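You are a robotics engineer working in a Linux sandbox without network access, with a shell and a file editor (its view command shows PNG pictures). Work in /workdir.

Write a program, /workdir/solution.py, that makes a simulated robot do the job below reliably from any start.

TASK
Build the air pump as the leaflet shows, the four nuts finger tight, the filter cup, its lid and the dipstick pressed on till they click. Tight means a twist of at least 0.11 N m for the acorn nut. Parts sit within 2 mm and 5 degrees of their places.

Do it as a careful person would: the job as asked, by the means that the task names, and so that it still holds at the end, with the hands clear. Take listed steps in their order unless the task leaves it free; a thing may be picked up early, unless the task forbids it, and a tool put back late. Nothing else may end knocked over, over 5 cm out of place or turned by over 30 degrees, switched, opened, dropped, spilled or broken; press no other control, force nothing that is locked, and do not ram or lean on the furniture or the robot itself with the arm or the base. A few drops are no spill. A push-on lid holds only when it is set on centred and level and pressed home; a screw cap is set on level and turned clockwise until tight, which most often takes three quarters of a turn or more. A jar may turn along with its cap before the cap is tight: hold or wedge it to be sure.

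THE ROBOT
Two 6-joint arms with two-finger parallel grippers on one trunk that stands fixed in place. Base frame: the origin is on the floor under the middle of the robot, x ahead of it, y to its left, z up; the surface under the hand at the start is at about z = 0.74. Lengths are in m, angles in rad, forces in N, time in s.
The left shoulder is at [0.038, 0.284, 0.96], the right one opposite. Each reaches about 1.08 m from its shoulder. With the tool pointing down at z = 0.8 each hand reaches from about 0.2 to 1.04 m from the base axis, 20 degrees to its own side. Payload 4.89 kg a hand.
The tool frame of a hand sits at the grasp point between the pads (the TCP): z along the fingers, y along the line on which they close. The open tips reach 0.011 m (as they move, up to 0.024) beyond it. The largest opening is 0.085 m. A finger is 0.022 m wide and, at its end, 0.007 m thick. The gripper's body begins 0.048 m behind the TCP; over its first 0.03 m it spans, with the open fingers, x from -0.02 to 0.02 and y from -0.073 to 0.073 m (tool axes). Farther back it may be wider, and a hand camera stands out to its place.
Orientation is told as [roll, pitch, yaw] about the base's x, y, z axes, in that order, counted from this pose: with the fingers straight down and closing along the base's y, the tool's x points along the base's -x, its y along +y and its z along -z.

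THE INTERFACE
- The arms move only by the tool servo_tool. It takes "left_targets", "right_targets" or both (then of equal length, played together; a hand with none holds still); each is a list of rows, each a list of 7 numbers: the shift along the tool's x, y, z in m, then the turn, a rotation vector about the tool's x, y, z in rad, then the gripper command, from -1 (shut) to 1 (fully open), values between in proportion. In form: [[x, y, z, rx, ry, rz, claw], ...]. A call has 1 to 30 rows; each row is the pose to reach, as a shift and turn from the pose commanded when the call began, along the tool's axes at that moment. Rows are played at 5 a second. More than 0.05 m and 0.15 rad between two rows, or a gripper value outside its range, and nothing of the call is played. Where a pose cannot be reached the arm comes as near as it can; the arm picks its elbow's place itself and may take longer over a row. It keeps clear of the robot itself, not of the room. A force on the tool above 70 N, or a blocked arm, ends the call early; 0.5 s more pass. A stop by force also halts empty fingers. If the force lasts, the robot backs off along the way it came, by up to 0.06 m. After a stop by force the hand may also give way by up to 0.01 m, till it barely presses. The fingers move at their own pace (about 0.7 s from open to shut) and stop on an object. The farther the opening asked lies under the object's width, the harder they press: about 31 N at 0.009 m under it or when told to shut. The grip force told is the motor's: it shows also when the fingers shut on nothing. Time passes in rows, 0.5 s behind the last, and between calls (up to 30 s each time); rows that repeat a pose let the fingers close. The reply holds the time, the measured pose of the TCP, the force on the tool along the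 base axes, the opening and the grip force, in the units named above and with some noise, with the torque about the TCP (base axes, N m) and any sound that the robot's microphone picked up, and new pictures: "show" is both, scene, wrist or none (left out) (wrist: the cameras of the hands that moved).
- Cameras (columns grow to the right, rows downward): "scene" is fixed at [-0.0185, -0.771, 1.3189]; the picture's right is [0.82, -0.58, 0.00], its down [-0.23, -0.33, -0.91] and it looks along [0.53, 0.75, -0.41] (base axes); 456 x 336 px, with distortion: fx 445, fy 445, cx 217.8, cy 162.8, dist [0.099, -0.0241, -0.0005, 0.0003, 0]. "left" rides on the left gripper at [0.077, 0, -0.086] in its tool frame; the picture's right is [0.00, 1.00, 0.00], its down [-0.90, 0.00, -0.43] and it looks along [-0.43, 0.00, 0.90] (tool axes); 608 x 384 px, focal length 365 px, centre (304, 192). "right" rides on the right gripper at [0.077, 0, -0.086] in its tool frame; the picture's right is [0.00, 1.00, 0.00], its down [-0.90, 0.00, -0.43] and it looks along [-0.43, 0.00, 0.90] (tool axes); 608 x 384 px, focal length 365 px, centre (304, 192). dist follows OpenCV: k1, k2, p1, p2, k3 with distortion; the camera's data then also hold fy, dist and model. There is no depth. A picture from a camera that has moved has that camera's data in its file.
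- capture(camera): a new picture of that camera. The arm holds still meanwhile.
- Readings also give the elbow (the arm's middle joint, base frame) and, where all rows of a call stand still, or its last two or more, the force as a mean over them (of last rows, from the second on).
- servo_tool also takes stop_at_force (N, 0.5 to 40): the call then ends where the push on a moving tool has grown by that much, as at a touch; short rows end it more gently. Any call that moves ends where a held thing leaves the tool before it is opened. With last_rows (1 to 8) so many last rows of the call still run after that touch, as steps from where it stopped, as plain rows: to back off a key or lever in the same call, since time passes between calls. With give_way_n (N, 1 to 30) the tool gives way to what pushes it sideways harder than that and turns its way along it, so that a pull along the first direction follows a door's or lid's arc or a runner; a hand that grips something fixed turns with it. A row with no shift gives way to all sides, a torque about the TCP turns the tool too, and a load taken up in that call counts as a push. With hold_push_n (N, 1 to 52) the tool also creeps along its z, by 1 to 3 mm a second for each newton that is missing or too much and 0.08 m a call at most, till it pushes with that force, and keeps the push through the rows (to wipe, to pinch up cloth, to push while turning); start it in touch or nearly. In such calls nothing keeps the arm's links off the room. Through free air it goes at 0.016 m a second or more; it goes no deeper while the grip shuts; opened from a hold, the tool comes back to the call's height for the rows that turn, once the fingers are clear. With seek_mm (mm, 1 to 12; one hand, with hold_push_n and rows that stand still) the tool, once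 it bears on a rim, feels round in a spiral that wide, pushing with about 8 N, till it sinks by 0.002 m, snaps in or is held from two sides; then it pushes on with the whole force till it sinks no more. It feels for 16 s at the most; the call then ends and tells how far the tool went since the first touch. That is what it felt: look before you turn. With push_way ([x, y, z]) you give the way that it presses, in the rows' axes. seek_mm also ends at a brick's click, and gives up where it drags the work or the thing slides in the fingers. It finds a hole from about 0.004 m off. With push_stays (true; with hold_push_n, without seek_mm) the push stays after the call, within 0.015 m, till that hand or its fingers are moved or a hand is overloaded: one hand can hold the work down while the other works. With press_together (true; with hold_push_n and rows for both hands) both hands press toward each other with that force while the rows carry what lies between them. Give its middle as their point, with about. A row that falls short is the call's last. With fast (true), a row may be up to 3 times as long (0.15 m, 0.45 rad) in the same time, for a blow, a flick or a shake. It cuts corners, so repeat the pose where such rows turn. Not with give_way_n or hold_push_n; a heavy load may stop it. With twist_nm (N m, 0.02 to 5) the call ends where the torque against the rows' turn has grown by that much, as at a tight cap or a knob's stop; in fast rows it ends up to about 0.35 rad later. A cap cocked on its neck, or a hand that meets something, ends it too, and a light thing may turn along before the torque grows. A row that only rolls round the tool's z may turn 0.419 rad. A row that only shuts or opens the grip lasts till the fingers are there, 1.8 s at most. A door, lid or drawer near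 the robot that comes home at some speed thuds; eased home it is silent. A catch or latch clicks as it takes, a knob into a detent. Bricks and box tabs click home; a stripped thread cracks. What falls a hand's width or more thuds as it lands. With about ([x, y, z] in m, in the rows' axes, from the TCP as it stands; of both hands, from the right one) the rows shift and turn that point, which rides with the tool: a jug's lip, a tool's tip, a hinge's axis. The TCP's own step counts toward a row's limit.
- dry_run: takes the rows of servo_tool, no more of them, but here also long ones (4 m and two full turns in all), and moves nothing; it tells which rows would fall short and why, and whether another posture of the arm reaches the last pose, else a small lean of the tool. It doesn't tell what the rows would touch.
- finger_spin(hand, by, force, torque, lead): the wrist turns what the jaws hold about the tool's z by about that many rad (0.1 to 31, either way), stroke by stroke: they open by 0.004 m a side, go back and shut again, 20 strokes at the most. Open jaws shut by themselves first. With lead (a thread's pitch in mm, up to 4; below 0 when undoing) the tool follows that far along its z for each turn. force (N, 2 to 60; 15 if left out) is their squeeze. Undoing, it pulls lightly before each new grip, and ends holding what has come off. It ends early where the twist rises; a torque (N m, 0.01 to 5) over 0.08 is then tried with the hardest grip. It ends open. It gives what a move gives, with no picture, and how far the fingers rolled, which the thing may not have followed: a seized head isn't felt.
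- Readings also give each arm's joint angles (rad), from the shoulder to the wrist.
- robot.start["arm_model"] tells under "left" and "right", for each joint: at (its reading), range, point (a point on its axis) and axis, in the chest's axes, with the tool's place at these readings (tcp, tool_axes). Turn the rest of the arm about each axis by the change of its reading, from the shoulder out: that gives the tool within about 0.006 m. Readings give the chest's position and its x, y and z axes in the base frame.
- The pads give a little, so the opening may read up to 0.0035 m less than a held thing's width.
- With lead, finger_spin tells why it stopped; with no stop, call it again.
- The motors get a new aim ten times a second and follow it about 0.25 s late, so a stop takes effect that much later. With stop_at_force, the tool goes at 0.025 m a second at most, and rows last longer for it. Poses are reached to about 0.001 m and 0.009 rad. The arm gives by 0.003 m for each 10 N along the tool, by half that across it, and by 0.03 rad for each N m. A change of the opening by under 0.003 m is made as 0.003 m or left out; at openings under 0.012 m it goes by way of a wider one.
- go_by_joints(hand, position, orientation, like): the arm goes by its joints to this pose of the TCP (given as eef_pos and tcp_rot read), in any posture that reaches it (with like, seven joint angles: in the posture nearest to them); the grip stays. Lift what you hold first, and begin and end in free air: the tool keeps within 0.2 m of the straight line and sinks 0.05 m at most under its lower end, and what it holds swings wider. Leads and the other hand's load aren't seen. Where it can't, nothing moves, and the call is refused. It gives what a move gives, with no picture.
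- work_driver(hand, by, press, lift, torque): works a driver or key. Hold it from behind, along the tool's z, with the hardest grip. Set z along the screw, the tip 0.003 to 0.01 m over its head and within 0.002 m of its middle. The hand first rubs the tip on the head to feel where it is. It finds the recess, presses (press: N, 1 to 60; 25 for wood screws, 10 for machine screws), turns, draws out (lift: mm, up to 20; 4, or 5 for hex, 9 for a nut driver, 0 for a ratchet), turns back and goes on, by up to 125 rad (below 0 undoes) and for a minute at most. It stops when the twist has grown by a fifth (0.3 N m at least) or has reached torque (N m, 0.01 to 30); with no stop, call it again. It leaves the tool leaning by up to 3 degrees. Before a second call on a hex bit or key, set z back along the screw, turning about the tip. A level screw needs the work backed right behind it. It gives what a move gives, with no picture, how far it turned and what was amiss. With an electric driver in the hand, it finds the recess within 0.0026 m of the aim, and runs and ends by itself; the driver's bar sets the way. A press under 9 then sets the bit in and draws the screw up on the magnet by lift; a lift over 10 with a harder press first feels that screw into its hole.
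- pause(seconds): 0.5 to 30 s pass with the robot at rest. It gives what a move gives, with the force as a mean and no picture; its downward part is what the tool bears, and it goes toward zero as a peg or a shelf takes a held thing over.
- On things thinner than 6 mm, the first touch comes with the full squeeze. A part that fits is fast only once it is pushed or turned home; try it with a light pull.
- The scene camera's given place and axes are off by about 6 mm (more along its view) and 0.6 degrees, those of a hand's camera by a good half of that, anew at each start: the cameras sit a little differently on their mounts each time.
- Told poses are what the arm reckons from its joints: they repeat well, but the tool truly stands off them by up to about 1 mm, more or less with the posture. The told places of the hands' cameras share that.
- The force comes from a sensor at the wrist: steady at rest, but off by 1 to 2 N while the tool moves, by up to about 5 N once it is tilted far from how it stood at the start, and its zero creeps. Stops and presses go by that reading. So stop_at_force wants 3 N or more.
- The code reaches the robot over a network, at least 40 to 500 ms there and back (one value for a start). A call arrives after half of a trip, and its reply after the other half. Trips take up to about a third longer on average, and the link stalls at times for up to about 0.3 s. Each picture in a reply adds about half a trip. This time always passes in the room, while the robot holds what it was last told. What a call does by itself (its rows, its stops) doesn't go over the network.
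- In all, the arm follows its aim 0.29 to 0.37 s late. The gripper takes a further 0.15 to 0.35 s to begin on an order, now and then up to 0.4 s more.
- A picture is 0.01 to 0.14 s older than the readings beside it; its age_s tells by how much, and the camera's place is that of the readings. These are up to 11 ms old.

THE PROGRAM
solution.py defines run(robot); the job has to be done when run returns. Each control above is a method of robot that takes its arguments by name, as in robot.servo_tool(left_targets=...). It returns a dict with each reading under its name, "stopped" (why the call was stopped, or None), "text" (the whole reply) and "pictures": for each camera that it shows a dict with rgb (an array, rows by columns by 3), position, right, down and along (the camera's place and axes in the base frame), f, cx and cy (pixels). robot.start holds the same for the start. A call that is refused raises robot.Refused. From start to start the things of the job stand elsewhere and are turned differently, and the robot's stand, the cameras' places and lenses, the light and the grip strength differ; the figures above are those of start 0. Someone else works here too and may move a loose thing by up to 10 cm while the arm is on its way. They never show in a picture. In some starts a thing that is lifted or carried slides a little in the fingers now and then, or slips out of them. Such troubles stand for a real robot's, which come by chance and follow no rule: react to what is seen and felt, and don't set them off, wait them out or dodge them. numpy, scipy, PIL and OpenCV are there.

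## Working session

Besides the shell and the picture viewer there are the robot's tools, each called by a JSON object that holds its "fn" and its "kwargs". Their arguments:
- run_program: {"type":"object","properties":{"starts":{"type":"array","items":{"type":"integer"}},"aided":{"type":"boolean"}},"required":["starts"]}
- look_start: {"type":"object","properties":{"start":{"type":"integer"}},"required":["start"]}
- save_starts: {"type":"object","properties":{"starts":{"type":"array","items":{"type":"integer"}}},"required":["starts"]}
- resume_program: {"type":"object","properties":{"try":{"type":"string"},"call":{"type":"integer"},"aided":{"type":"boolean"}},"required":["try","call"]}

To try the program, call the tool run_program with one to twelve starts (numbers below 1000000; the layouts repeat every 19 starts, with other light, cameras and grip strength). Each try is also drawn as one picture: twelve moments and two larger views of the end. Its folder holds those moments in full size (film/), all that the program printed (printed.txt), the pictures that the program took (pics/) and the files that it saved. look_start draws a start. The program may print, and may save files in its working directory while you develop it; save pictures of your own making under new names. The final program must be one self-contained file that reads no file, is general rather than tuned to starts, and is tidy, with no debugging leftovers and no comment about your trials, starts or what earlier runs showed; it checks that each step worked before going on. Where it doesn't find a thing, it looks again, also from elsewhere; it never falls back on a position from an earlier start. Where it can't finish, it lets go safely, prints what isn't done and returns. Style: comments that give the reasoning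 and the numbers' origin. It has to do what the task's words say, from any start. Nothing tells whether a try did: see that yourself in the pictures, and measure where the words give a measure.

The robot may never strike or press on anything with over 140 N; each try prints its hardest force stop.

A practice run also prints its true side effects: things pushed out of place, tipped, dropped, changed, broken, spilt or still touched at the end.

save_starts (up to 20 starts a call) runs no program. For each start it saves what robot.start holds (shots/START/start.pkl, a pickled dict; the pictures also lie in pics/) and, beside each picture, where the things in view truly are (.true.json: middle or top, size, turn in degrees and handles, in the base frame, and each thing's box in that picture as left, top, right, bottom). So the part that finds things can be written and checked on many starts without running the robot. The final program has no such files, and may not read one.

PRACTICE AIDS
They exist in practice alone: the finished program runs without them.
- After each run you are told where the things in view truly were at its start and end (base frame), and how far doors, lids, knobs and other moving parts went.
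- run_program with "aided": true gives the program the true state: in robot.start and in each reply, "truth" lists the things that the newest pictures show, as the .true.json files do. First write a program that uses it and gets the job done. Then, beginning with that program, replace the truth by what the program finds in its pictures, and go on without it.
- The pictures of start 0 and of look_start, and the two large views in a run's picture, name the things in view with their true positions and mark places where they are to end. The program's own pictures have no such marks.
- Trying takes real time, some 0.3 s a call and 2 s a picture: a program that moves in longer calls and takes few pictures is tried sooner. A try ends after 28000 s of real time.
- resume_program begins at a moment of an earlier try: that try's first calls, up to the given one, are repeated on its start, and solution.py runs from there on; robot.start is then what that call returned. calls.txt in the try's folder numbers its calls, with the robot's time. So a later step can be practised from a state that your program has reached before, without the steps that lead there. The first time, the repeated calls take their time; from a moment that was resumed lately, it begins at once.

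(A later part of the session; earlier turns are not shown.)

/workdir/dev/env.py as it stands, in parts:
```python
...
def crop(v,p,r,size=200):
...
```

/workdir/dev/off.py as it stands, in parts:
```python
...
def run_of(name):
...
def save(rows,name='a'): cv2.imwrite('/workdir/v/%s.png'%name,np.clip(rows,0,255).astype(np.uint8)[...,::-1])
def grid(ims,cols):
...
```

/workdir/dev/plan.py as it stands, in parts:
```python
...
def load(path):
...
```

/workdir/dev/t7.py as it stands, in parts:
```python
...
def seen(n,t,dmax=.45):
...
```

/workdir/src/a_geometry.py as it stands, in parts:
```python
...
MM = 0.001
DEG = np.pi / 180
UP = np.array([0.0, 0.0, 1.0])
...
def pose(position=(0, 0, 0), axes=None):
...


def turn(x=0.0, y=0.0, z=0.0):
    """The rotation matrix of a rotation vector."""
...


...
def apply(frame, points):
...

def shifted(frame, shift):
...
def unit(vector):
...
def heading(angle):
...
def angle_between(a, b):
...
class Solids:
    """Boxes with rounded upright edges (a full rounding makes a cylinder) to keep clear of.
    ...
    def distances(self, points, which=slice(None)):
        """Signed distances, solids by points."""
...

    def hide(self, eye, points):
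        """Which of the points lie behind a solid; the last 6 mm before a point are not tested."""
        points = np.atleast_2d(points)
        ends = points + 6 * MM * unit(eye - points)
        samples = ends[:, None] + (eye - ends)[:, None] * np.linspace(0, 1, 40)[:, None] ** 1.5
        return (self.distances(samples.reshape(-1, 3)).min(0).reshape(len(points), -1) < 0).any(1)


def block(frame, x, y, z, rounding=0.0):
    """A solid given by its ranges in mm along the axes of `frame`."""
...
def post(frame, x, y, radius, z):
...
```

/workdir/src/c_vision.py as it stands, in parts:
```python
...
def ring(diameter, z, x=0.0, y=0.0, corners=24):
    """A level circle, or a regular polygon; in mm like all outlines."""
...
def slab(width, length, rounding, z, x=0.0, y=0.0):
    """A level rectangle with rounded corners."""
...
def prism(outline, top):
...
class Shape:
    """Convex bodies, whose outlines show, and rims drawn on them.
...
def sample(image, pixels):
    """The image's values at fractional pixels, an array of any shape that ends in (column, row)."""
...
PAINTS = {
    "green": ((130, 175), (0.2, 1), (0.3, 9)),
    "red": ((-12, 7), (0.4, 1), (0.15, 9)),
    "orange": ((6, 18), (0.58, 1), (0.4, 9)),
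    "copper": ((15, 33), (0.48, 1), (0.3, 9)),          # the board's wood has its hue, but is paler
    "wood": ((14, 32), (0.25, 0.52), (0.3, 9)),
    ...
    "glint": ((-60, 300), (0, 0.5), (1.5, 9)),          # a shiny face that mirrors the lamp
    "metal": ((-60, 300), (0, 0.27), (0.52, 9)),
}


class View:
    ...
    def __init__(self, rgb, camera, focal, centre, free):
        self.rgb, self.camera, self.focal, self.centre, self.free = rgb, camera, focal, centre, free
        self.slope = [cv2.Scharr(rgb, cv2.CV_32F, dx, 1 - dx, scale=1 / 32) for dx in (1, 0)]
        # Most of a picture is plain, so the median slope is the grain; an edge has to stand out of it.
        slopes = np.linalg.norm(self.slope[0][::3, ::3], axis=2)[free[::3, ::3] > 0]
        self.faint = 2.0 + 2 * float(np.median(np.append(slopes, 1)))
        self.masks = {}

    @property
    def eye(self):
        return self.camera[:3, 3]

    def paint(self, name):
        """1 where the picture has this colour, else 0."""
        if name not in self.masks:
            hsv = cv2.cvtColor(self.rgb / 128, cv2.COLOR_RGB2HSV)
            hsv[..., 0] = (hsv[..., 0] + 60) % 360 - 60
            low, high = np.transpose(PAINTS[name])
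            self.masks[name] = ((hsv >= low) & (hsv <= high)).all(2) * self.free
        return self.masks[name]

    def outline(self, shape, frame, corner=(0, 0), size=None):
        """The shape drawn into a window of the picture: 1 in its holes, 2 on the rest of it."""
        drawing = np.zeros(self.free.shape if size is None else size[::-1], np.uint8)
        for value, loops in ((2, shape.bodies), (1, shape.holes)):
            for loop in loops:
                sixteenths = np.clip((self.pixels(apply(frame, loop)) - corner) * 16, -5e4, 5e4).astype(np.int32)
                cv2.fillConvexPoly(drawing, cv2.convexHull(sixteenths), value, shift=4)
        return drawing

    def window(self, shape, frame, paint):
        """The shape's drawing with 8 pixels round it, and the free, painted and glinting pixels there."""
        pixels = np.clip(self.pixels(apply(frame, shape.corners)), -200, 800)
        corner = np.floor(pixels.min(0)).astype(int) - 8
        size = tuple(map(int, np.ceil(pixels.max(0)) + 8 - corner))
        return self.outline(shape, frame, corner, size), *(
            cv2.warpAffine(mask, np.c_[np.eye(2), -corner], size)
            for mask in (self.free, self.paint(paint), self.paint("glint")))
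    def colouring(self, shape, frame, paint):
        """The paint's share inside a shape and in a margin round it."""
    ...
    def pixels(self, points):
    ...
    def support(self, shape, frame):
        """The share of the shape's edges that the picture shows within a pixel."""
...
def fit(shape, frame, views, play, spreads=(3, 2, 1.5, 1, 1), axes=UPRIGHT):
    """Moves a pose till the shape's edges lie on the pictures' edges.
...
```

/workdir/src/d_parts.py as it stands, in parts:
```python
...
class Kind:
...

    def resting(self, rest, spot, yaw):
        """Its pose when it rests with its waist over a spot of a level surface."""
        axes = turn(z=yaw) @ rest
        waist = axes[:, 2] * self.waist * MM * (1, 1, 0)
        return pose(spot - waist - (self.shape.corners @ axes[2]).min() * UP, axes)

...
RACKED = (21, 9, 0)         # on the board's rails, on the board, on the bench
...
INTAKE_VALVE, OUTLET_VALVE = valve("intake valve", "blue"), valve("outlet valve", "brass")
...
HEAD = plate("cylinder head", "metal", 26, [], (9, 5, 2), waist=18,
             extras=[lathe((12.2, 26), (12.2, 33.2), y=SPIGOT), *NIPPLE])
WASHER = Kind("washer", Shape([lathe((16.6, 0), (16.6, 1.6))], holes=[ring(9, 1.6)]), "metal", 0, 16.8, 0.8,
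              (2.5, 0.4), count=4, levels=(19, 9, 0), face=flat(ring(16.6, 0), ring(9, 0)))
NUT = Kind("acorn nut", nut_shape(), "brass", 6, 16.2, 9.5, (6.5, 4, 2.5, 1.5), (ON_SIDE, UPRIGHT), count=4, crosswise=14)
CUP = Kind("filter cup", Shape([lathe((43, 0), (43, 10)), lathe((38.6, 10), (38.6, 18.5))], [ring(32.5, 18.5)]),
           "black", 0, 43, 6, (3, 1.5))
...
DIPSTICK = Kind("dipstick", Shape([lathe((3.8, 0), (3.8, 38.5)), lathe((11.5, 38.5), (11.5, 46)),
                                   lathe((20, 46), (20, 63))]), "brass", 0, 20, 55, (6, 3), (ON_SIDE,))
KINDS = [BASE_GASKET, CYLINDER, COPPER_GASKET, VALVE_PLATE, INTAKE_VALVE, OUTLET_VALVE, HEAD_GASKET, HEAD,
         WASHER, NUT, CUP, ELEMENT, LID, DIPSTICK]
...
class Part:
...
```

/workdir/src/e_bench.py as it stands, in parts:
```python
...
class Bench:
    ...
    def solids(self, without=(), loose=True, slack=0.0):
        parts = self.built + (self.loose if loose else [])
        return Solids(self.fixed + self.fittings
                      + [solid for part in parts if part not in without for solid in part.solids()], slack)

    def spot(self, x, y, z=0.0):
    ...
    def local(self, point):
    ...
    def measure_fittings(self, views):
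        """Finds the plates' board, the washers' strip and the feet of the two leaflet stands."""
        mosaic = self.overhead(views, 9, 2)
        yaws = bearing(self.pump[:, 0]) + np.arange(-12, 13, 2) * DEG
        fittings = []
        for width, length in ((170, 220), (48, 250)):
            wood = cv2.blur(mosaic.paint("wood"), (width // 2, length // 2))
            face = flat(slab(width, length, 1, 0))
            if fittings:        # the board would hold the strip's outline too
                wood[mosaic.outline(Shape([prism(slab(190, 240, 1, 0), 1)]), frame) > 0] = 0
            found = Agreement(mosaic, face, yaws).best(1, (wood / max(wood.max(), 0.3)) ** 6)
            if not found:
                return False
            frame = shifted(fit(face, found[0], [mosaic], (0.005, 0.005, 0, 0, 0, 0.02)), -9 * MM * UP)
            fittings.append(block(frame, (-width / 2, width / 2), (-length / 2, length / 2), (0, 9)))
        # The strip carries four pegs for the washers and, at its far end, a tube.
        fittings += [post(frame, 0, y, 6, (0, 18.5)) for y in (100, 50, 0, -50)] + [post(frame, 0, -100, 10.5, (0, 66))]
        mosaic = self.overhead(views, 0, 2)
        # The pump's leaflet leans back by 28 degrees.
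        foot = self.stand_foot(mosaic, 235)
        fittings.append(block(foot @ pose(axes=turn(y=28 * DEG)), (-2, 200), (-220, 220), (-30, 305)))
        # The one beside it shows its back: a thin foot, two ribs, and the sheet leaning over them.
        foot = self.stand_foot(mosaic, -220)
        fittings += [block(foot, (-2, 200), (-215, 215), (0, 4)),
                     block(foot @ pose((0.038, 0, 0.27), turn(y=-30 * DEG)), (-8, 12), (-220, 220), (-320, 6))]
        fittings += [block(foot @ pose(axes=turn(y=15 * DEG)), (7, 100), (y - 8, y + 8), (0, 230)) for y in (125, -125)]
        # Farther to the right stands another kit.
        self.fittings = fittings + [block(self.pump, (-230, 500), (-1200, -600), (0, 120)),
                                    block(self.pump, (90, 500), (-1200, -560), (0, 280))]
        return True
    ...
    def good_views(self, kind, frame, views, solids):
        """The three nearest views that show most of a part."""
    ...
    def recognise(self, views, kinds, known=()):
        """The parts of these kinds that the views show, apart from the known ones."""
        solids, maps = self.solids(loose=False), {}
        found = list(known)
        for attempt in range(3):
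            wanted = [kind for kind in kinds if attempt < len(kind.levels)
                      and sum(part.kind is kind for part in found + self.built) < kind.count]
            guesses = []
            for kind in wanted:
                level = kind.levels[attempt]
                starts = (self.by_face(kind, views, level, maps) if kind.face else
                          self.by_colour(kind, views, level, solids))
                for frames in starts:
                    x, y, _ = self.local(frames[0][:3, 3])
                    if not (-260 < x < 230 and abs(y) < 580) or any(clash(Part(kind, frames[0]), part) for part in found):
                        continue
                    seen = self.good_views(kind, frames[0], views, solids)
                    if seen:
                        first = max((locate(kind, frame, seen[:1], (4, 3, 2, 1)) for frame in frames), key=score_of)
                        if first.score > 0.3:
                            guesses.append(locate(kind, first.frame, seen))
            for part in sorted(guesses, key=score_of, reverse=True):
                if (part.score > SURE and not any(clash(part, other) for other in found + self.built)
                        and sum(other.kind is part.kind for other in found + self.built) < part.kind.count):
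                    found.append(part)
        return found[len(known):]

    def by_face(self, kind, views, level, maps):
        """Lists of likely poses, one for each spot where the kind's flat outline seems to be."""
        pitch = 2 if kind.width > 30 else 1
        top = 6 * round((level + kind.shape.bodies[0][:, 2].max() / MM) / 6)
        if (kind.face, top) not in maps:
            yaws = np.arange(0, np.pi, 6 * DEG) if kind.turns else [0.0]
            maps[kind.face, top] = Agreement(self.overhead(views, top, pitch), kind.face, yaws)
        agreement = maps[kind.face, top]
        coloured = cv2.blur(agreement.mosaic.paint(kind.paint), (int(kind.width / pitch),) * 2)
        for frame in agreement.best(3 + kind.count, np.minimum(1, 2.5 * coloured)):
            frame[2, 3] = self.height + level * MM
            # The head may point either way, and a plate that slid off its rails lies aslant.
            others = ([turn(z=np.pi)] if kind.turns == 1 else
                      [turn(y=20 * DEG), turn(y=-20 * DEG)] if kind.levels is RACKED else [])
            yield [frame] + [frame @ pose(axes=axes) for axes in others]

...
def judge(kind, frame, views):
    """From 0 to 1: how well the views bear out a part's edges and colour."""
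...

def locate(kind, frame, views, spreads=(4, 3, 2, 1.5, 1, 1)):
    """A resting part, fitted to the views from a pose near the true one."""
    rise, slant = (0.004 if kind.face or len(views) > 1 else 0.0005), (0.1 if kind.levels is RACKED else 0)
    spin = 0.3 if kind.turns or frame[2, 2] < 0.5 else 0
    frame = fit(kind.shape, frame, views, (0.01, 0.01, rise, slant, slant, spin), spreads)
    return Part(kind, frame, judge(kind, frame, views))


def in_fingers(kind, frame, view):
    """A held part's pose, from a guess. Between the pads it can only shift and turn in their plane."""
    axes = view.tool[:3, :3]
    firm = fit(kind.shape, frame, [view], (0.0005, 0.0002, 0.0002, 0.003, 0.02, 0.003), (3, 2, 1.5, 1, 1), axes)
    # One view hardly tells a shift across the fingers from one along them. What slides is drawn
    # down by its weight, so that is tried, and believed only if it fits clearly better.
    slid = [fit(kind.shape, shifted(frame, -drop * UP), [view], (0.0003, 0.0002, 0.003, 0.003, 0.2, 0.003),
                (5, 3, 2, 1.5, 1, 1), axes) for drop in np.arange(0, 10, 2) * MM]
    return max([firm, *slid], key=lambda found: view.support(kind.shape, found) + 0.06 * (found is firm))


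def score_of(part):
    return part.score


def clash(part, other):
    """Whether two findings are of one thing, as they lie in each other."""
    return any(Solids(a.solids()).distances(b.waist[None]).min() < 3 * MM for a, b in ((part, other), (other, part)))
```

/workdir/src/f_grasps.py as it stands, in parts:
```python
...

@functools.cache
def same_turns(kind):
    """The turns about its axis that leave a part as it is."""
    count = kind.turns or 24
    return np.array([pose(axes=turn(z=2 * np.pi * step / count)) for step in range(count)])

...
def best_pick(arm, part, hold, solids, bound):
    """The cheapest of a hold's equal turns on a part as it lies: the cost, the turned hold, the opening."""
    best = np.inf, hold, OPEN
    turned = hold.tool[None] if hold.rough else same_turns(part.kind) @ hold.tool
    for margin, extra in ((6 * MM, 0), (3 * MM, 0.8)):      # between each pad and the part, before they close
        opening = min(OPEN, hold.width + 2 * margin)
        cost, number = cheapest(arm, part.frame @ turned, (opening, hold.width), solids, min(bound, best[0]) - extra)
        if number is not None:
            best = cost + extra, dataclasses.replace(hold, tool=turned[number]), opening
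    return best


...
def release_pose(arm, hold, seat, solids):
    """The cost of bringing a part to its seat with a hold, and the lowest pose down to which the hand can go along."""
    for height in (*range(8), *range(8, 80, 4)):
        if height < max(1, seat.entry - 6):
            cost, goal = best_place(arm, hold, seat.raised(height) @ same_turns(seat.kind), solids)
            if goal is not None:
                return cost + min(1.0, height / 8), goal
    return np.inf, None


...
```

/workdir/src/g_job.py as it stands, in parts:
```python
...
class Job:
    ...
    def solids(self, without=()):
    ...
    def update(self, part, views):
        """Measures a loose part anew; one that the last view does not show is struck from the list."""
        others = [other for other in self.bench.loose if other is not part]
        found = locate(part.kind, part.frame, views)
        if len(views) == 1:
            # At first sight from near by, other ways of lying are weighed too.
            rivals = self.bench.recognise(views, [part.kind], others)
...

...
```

View /workdir/v/a.png

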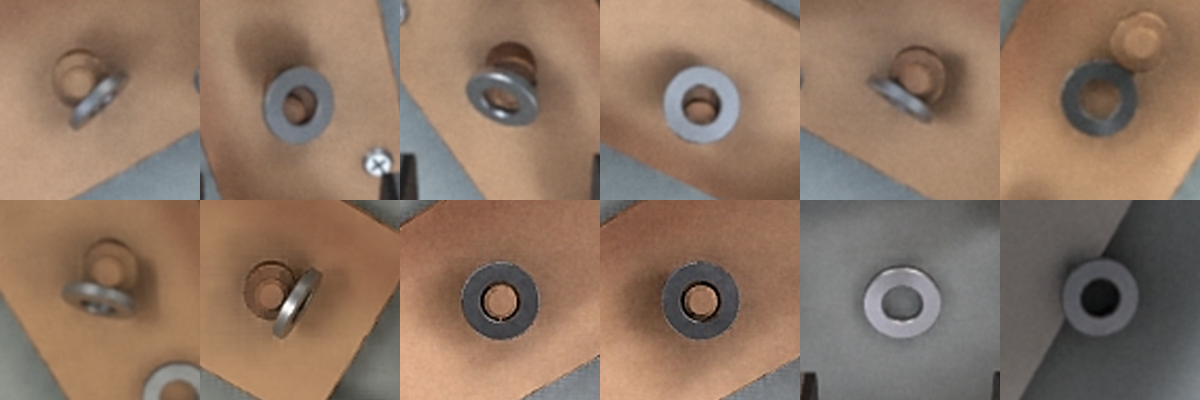

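```bash
cd /workdir && cp -r src src_bak_0900 && python3 - <<'E'
import re
def sub(path,a,b,count=1):
    s=open(path).read(); assert a in s,(path,a[:60]); open(path,'w').write(s.replace(a,b,count))
sub('src/a_geometry.py','''    def hide(self, eye, points):''','''    def tops(self, spot, reach):
        """The heights of the level tops that come within `reach` of a spot, seen from above."""
        heights = self.middle[:, 2] + self.half[:, 2]
        near = np.diag(self.distances(np.c_[np.tile(spot[:2], (len(heights), 1)), heights])) < reach
        return heights[near & (self.into[:, 2, 2] > 0.999)]

    def hide(self, eye, points):''')
sub('src/c_vision.py','''    "metal": ((-60, 300), (0, 0.27), (0.52, 9)),
''','''    "metal": ((-60, 300), (0, 0.27), (0.52, 9)),
    "steel": ((-60, 300), (0, 0.3), (0.1, 9)),          # polished, so as dark as what it mirrors
''')
sub('src/d_parts.py','''holes=[ring(9, 1.6)]), "metal", 0''','''holes=[ring(9, 1.6)]), "steel", 0''')
sub('src/d_parts.py','''    def resting(self, rest, spot, yaw):''','''    @property
    def thin(self):
        return self.height < 3 * MM

    @functools.cached_property
    def same_turns(self):
        """The turns about its axis that leave it as it is."""
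        count = self.turns or 24
        return np.array([pose(axes=turn(z=2 * np.pi * step / count)) for step in range(count)])

    def turned(self, frame, rotation):
        """A pose turned about the part's waist."""
        waist = frame[:3, 2] * self.waist * MM
        return pose(frame[:3, 3] + waist - rotation @ waist, rotation @ frame[:3, :3])

    def levelled(self, frame):
        """The nearest pose in which it can rest on a level top."""
        ups = np.array([(frame @ same)[:3, :3] @ rest[2] for rest in self.rests for same in self.same_turns])
        up = ups[ups[:, 2].argmax()]
        return self.turned(frame, turn(*unit(np.cross(up, UP)) * angle_between(up, UP)))

    def resting(self, rest, spot, yaw):''')
s=open('src/f_grasps.py').read()
s=re.sub(r'@functools.cache\ndef same_turns\(kind\):.*?\n\n\n','',s,flags=re.S)
s=s.replace('same_turns(part.kind)','part.kind.same_turns').replace('same_turns(seat.kind)','seat.kind.same_turns')
open('src/f_grasps.py','w').write(s)
sub('src/e_bench.py','''            fittings.append(block(frame, (-width / 2, width / 2), (-length / 2, length / 2), (0, 9)))
        # The strip carries four pegs for the washers and, at its far end, a tube.
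        fittings += [post(frame, 0, y, 6, (0, 18.5)) for y in (100, 50, 0, -50)] + [post(frame, 0, -100, 10.5, (0, 66))]
''','''            fittings.append(block(frame, (-width / 2, width / 2), (-length / 2, length / 2), (0, 9)))
            frames.append(frame)
        # The board carries two rails for each plate, the strip four pegs for the washers and a tube.
        board, strip = frames
        fittings += [block(board, (x - 15, x + 15), (y - 3.5, y + 3.5), (0, 21))
                     for x in (47.5, -47.5) for y in (84.5, 30.5, -30.5, -84.5)]
        fittings += [post(strip, 0, y, 6, (0, 19)) for y in (100, 50, 0, -50)] + [post(strip, 0, -100, 10.5, (0, 66))]
''')
sub('src/e_bench.py','''        fittings = []
        for width''','''        fittings, frames = [], []
        for width''')
sub('src/e_bench.py','''            if fittings:        # the board would hold the strip's outline too
                wood[mosaic.outline(Shape([prism(slab(190, 240, 1, 0), 1)]), frame) > 0] = 0''','''            for board in frames:        # it would hold the strip's outline too
                wood[mosaic.outline(Shape([prism(slab(190, 240, 1, 0), 1)]), board) > 0] = 0''')
sub('src/e_bench.py','''                        first = max((locate(kind, frame, seen[:1], (4, 3, 2, 1)) for frame in frames), key=score_of)
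                        if first.score > 0.3:
                            guesses.append(locate(kind, first.frame, seen))
''','''                        first = max((fitted(kind, frame, seen[:1], 0.1 * (frame is not frames[0] and kind.face is not None))
                                     for frame in frames), key=score_of)
                        if first.score > 0.3:
                            guesses.append(locate(kind, first.frame, seen, supports))
''')
sub('src/e_bench.py','''            guesses = []
''','''            guesses, supports = [], Solids(self.fixed + self.fittings + solids_of(found + self.built))
''')
sub('src/e_bench.py','''        parts = self.built + (self.loose if loose else [])
        return Solids(self.fixed + self.fittings
                      + [solid for part in parts if part not in without for solid in part.solids()], slack)
''','''        parts = self.built + (self.loose if loose else [])
        return Solids(self.fixed + self.fittings + solids_of(part for part in parts if part not in without), slack)
''')
s=open('src/e_bench.py').read()
a=s.index('def locate('); b=s.index('def in_fingers(')
s=s[:a]+'''def fitted(kind, frame, views, slant=0.0, rising=True):
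    """A part fitted to the views from a pose near the true one; its tilt may be off by `slant`."""
    rise = rising * (0.004 if kind.face or len(views) > 1 else 0.0005)
    spin = 0.3 if kind.turns or abs(frame[2, 2]) < 0.999 or slant else 0
    frame = fit(kind.shape, frame, views, (0.01, 0.01, rise, slant, slant, spin), (4, 3, 2, 1, 1))
    return Part(kind, frame, judge(kind, frame, views))


def locate(kind, frame, views, supports):
    """A loose part as it rests: level if that fits, else aslant, as on the edge of something."""
    def grounded(part, slant):
        # Heights are seen only to about 3 mm, so the lowest corner is set on the top that it is nearest to.
        lowest = apply(part.frame, kind.shape.corners)[:, 2].min()
        rises = supports.tops(part.waist, 0.75 * kind.width * MM) - lowest
        rise = rises[np.abs(rises).argmin()]
        return fitted(kind, shifted(part.frame, rise * UP), views, slant, False) if abs(rise) < 6 * MM else part

    level = grounded(fitted(kind, kind.levelled(frame), views), 0)
    if level.score > 0.75:
        return level
    starts = [frame] + [kind.turned(level.frame, turn(*0.3 * heading(side))) for side in np.arange(4) * np.pi / 2]
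    aslant = grounded(max((fitted(kind, start, views, 0.2) for start in starts), key=score_of), 0.02)
    # With its tilt free, an outline always fits a little better.
    return aslant if aslant.score > level.score + 0.1 else level


'''+s[b:]
s=s.replace('''def score_of(part):''','''def solids_of(parts):
    return [solid for part in parts for solid in part.solids()]


def score_of(part):''')
s=s.replace('''    return any(Solids(a.solids()).distances(b.waist[None]).min() < 3 * MM for a, b in ((part, other), (other, part)))''',
'''    margin = (4 if part.kind is other.kind else 0.3) * MM       # a thin part may lie on one of another kind
    return any(Solids(a.solids()).distances(b.waist[None]).min() < margin for a, b in ((part, other), (other, part)))''')
s=s.replace('''[turn(y=20 * DEG), turn(y=-20 * DEG)] if kind.levels is RACKED else [])''','''[turn(*0.33 * heading(side)) for side in np.arange(4) * np.pi / 2] if kind.levels is RACKED else [])''')
open('src/e_bench.py','w').write(s)
sub('src/g_job.py','found = locate(part.kind, part.frame, views)','found = locate(part.kind, part.frame, views, self.solids([part]))')
E
cat > dev/t35.py <<'E'
"""survey offline on logged runs, against truth"""
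from off import *
import sys
def err(b,part,T):
    k=part.kind; c=apply(part.frame,(k.shape.corners.min(0)+k.shape.corners.max(0))/2)
    T=[t for t in T if k.name in t['name']]
    if not T: return None
    t=min(T,key=lambda t:np.linalg.norm(c-t['centre'])); return (c-t['centre'])/MM,angle_between(part.frame[:3,2],UP)/DEG,t['tilt']
def one(r):
    b,P,V=run_of(r); n=[i for i,p in enumerate(P) if p['tag']=='survey']; vs=[V[i] for i in n]; T=[t for i in n for t in P[i]['truth'] or []]
    old=b.loose; b.loose=[]; t=time.process_time(); b.measure_fittings(vs); F=b.recognise(vs,KINDS); out='%s %.0fs found %d (was %d) missing %s\n'%(r,time.process_time()-t,len(F),len(old),[k.name for k in KINDS if sum(p.kind is k for p in F)<k.count])
    for p in F:
        e=err(b,p,T); z=5 if p.kind is HEAD or p.kind is DIPSTICK else 1.6
        if e and (np.hypot(*e[0][:2])>(2.5 if p.kind not in(HEAD,NUT,DIPSTICK) else 9) or abs(e[0][2])>z or abs(e[1]-e[2])>3 or p.score<.55): out+='   %s %s err %s tilt %.0f/%d score %.2f\n'%(p.kind.name,b.local(p.waist).round(),*e,p.score)
    D=b.D; D['fittings']=b.fittings; D['loose']=[(p.kind.name,p.frame,p.score) for p in F]; pickle.dump(D,open('/workdir/runs/%s/bench2.pkl'%r,'wb'))
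    return out
if __name__=='__main__':
    from multiprocessing import Pool
    R=sys.argv[1:] or list({int(p.split('start')[1].split('/')[0])%19:p.split('/')[3] for p in sorted(glob.glob('/workdir/runs/*/pics.pkl'))}.values())
    with Pool(2) as p:
        for o in p.imap(one,R): print(o,end='',flush=True)
E
cd dev && OMP_NUM_THREADS=1 timeout 570 python3 t35.py
```

```text
026_start135 29s found 19 (was 19) missing ['filter cup']
   intake valve [ 69. -87.   8.] err [0.81 0.03 0.71] tilt 90/0 score 0.60
026_start137 26s found 20 (was 20) missing []
   dipstick [ 120. -261.   10.] err [-0.45 -0.4   1.6 ] tilt 94/90 score 0.77
   cylinder head [-139.    7.   18.] err [-10.86  12.12   0.77] tilt 0/0 score 0.75
026_start139 30s found 20 (was 20) missing []
   intake valve [ 114. -174.    8.] err [ 0.11 -0.44  0.63] tilt 90/0 score 0.54
   filter cup [ -38. -188.    6.] err [-0.61 -0.48  0.53] tilt 0/0 score 0.53
024_start121 28s found 20 (was 20) missing []
   cylinder head [-175.  286.   18.] err [ -2.64 -15.59   0.9 ] tilt 0/0 score 0.69
   intake valve [-84. -57.   8.] err [-1.18 -0.16  0.65] tilt 90/0 score 0.60
026_start133 29s found 20 (was 20) missing []
   dipstick [-137. -136.   12.] err [ 0.06  1.67 -2.84] tilt 79/90 score 0.79
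   intake valve [  99. -294.    8.] err [ 0.11  0.76 -0.12] tilt 90/0 score 0.58
   outlet valve [-111.    9.    8.] err [-1.36  1.75 -0.12] tilt 90/0 score 0.57
   filter cup [ -72. -269.    6.] err [-0.6   0.75 -0.22] tilt 0/0 score 0.51
025_start115 26s found 20 (was 20) missing []
018_start10 31s found 20 (was 20) missing []
   washer [  44. -146.   20.] err [ 1.36 -1.16  1.79] tilt 0/0 score 0.88
   filter element [ -40. -247.   17.] err [ 0.92 -0.82  2.49] tilt 0/0 score 0.88
   washer [  43. -246.   20.] err [ 1.17 -1.09  1.79] tilt 0/0 score 0.80
   washer [  42. -295.   20.] err [ 1.18 -0.6   1.79] tilt 0/0 score 0.77
   acorn nut [ -62. -191.    7.] err [ 0.31 -1.19  2.01] tilt 90/90 score 0.74
   washer [  44. -195.   20.] err [ 2.11 -0.1   1.79] tilt 0/0 score 0.74
   outlet valve [  84. -275.    9.] err [ 0.74 -0.98  1.84] tilt 0/0 score 0.66
   acorn nut [102. -39.   7.] err [1.4  0.97 2.01] tilt 90/90 score 0.64
   filter cup [ -48. -359.    6.] err [ 0.98 -0.01  2.24] tilt 0/0 score 0.62
   finned cylinder [-133.   74.   50.] err [0.3  1.61 1.99] tilt 0/0 score 0.59
   filter lid [ -32. -123.   18.] err [1.82 0.16 2.49] tilt 0/0 score 0.59
   acorn nut [-109. -430.    7.] err [ 1.02 -0.32  2.01] tilt 90/90 score 0.54
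   base gasket [ 44. 202.  22.] err [-2.36  2.49  1.74] tilt 0/0 score 0.51
   valve plate [-55. 202.  25.] err [0.69 3.84 1.99] tilt 0/0 score 0.49
   copper gasket [-50. 317.  22.] err [-1.76  1.06  1.99] tilt 0/0 score 0.48
   intake valve [-148.  150.    9.] err [-0.39  2.47  1.84] tilt 0/0 score 0.47
   head gasket [ 39. 314.  22.] err [-1.89  1.3   1.74] tilt 0/0 score 0.46
   acorn nut [-190. -343.   17.] err [ 1.34 -0.46 12.17] tilt 90/90 score 0.49
023_start106 25s found 20 (was 20) missing []
018_start12 28s found 20 (was 20) missing []
024_start127 29s found 20 (was 20) missing []
018_start14 28s found 20 (was 20) missing []
   intake valve [-157. -309.    8.] err [ 0.76 -0.45  0.62] tilt 90/0 score 0.67
   cylinder head [-95. 425.  18.] err [-15.88  -4.59   0.87] tilt 0/0 score 0.62
   filter cup [  84. -390.    6.] err [-0.17 -0.12  0.52] tilt 0/0 score 0.52
018_start15 28s found 20 (was 20) missing []
   filter cup [-90.  59.   6.] err [-0.17 -1.46  0.46] tilt 0/0 score 0.54
026_start136 26s found 20 (was 20) missing []
026_start138 27s found 19 (was 19) missing ['intake valve']
023_start103 29s found 20 (was 20) missing []
   washer [  44. -210.   11.] err [-0.85  0.34  1.09] tilt 8/0 score 0.91
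   intake valve [-149. -218.    9.] err [-1.36  1.13  1.32] tilt 100/0 score 0.70
023_start104 30s found 20 (was 19) missing []
   acorn nut [ -20. -264.    9.] err [-1.89  2.81  3.71] tilt 0/90 score 0.52
023_start111 26s found 20 (was 20) missing []
   valve plate [-39. 197.  21.] err [-0.69  1.08 -2.62] tilt 16/23 score 0.64
   outlet valve [ 100. -211.    8.] err [-0.12 -1.35  0.58] tilt 90/0 score 0.59
023_start112 28s found 20 (was 20) missing []
023_start113 28s found 20 (was 20) missing []
```

```bash
cd /workdir/dev && cat > t36.py <<'E'
from off import *
ims=[]
for r,k,c in (('026_start135',CUP,(.575,-.41,.749)),('026_start138',INTAKE_VALVE,(.583,-.113,.748)),('026_start139',CUP,None)):
    b,P,V=run_of(r); D=pickle.load(open('/workdir/runs/%s/bench2.pkl'%r,'rb')); b.fittings=D['fittings']; S=b.solids(loose=False)
    if c is None: c=[f for n,f,s in D['loose'] if n==k.name][0][:3,3]+(0,0,.009)
    f=pose((c[0],c[1],b.height)); vs=[V[i] for i,p in enumerate(P) if p['tag']=='survey']; g=b.good_views(k,f,vs,S)
    for v in [v for v in vs if sample(v.free,v.pixels([c]))[0]>0][-6:]:
        p=fitted(k,f,[v]); print(r,v.number,v in g,'score %.2f sup %.2f'%(p.score,v.support(k.shape,p.frame)),np.round(v.colouring(k.shape,p.frame,k.paint),2),'d %.2f'%math.dist(v.eye,c))
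        ims.append(crop(v,c,.05))
    while len(ims)%6: ims.append(ims[0]*0)
save(grid(ims,6))
E
python3 t36.py
```

```text
026_start135 3 True score 0.69 sup 0.69 [0.91 0.  ] d 0.69
026_start135 10 True score 0.68 sup 0.68 [0.85 0.  ] d 0.66
026_start135 15 True score 0.48 sup 0.69 [0.52 0.  ] d 0.36
026_start138 3 False score 0.82 sup 0.82 [0.88 0.  ] d 0.49
026_start138 9 True score 0.34 sup 0.87 [0.3 0. ] d 0.43
026_start138 10 False score 0.73 sup 0.82 [0.66 0.  ] d 0.47
026_start138 11 False score 0.82 sup 0.82 [0.87 0.  ] d 0.46
026_start138 14 True score 0.76 sup 0.86 [0.66 0.  ] d 0.37
026_start138 15 True score 0.39 sup 0.86 [0.34 0.  ] d 0.39
026_start139 3 False score 0.35 sup 0.54 [0.5  0.02] d 0.48
026_start139 10 False score 0.56 sup 0.57 [0.74 0.  ] d 0.46
026_start139 11 True score 0.46 sup 0.58 [0.59 0.  ] d 0.39
026_start139 13 True score 0.53 sup 0.63 [0.63 0.  ] d 0.37
026_start139 14 True score 0.66 sup 0.66 [0.99 0.  ] d 0.36
026_start139 15 False score 0.65 sup 0.65 [0.99 0.  ] d 0.40
```

View /workdir/v/a.png

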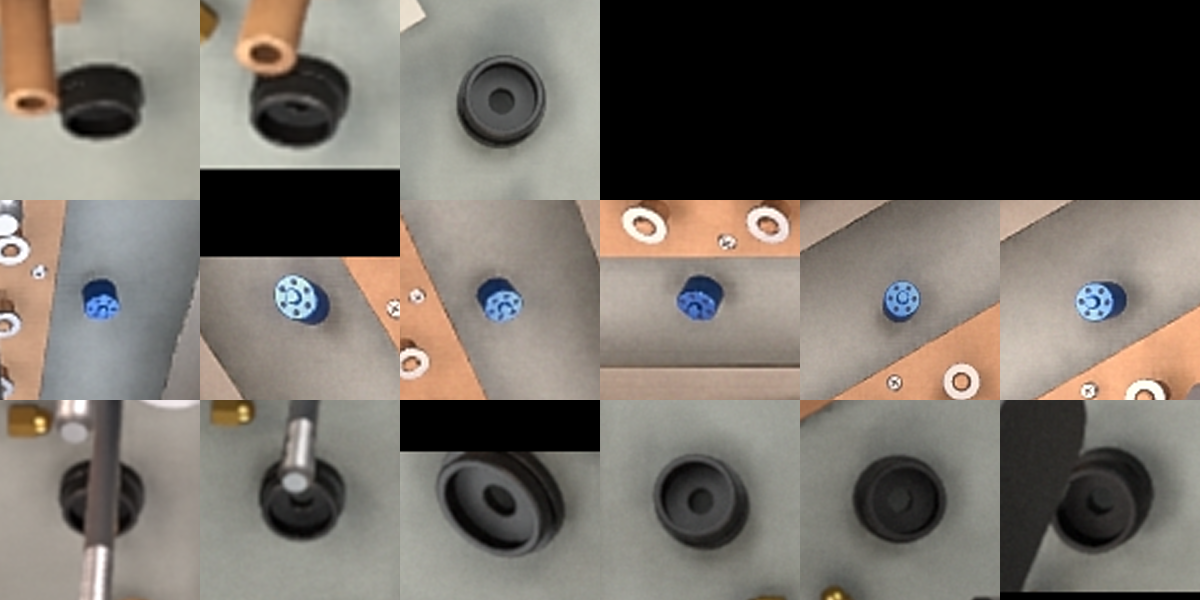

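```bash
cd /workdir/dev && cat > t37.py <<'E'
from off import *
import collections
R=[p.split('/')[3] for p in sorted(glob.glob('/workdir/runs/02[3-6]*/pics.pkl'))]
H=collections.defaultdict(list)
for r in R:
    b,P,V=run_of(r); S=b.solids(loose=False)
    for i,p in enumerate(P):
        if p['tag']!='survey' or i<6: continue
        v=V[i]; hsv=cv2.cvtColor(v.rgb/128,cv2.COLOR_RGB2HSV); hsv[...,0]=(hsv[...,0]+60)%360-60
        for part in b.loose:
            if math.dist(v.eye,part.waist)<.45 and b.good_views(part.kind,part.frame,[v],b.solids([part])):
                m=(cv2.erode(v.outline(part.kind.shape,part.frame),np.ones((3,3)))==2)&(v.free>0)
                if m.sum()>10: H[part.kind.name].append((np.percentile(hsv[m],[15,50,85],axis=0),v.colouring(part.kind.shape,part.frame,part.kind.paint)[0]))
for k in KINDS:
    A=np.array([h[0] for h in H[k.name]]); s=np.array([h[1] for h in H[k.name]])
    print('%-15s n%4d share p2/p10 %.2f %.2f  hue %4.0f..%4.0f sat %.2f..%.2f val %.2f..%.2f   now %s'%(k.name,len(A),*np.percentile(s,[2,10]),np.percentile(A[:,0,0],3),np.percentile(A[:,2,0],97),np.percentile(A[:,0,1],3),np.percentile(A[:,2,1],97),np.percentile(A[:,0,2],3),np.percentile(A[:,2,2],97),PAINTS[k.paint]))
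E
python3 t37.py
```

```text
base gasket     n  97 share p2/p10 0.94 0.96  hue  145.. 158 sat 0.31..0.44 val 0.87..1.10   now ((130, 175), (0.2, 1), (0.3, 9))
finned cylinder n 105 share p2/p10 0.97 0.98  hue   -3..   3 sat 0.47..0.78 val 0.37..1.28   now ((-12, 7), (0.4, 1), (0.15, 9))
copper gasket   n  81 share p2/p10 0.52 0.98  hue   20..  35 sat 0.35..0.65 val 0.87..1.73   now ((15, 33), (0.48, 1), (0.3, 9))
valve plate     n 108 share p2/p10 0.94 0.95  hue  -42.. 281 sat 0.01..0.13 val 0.65..1.98   now ((-60, 300), (0, 0.27), (0.52, 9))
intake valve    n 125 share p2/p10 0.27 0.72  hue  203.. 224 sat 0.30..0.74 val 0.45..1.72   now ((195, 240), (0.5, 1), (0.2, 9))
outlet valve    n 117 share p2/p10 0.60 0.84  hue   33.. 217 sat 0.31..0.68 val 0.41..1.57   now ((30, 65), (0.36, 1), (0.15, 9))
head gasket     n  59 share p2/p10 0.97 0.98  hue  -48.. 291 sat 0.03..0.15 val 0.43..0.57   now ((-60, 300), (0, 0.25), (0.2, 0.62))
cylinder head   n  46 share p2/p10 0.90 0.96  hue  -51.. 289 sat 0.02..0.16 val 0.64..1.59   now ((-60, 300), (0, 0.27), (0.52, 9))
washer          n 507 share p2/p10 0.90 1.00  hue  -50.. 288 sat 0.01..0.16 val 0.90..1.91   now ((-60, 300), (0, 0.3), (0.1, 9))
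acorn nut       n 474 share p2/p10 0.60 0.84  hue   32..  61 sat 0.13..0.73 val 0.33..1.83   now ((30, 65), (0.36, 1), (0.15, 9))
filter cup      n 103 share p2/p10 0.49 0.59  hue  -44.. 287 sat 0.02..0.15 val 0.11..0.77   now ((-60, 300), (0, 0.35), (0, 0.48))
filter element  n 107 share p2/p10 0.84 0.99  hue   35..  42 sat 0.55..0.79 val 0.36..1.60   now ((30, 65), (0.36, 1), (0.15, 9))
filter lid      n  88 share p2/p10 0.57 0.93  hue    7..  96 sat 0.26..0.80 val 0.60..1.72   now ((6, 18), (0.58, 1), (0.4, 9))
dipstick        n  99 share p2/p10 0.84 0.88  hue   37..  46 sat 0.39..0.84 val 0.83..1.64   now ((30, 65), (0.36, 1), (0.15, 9))
```

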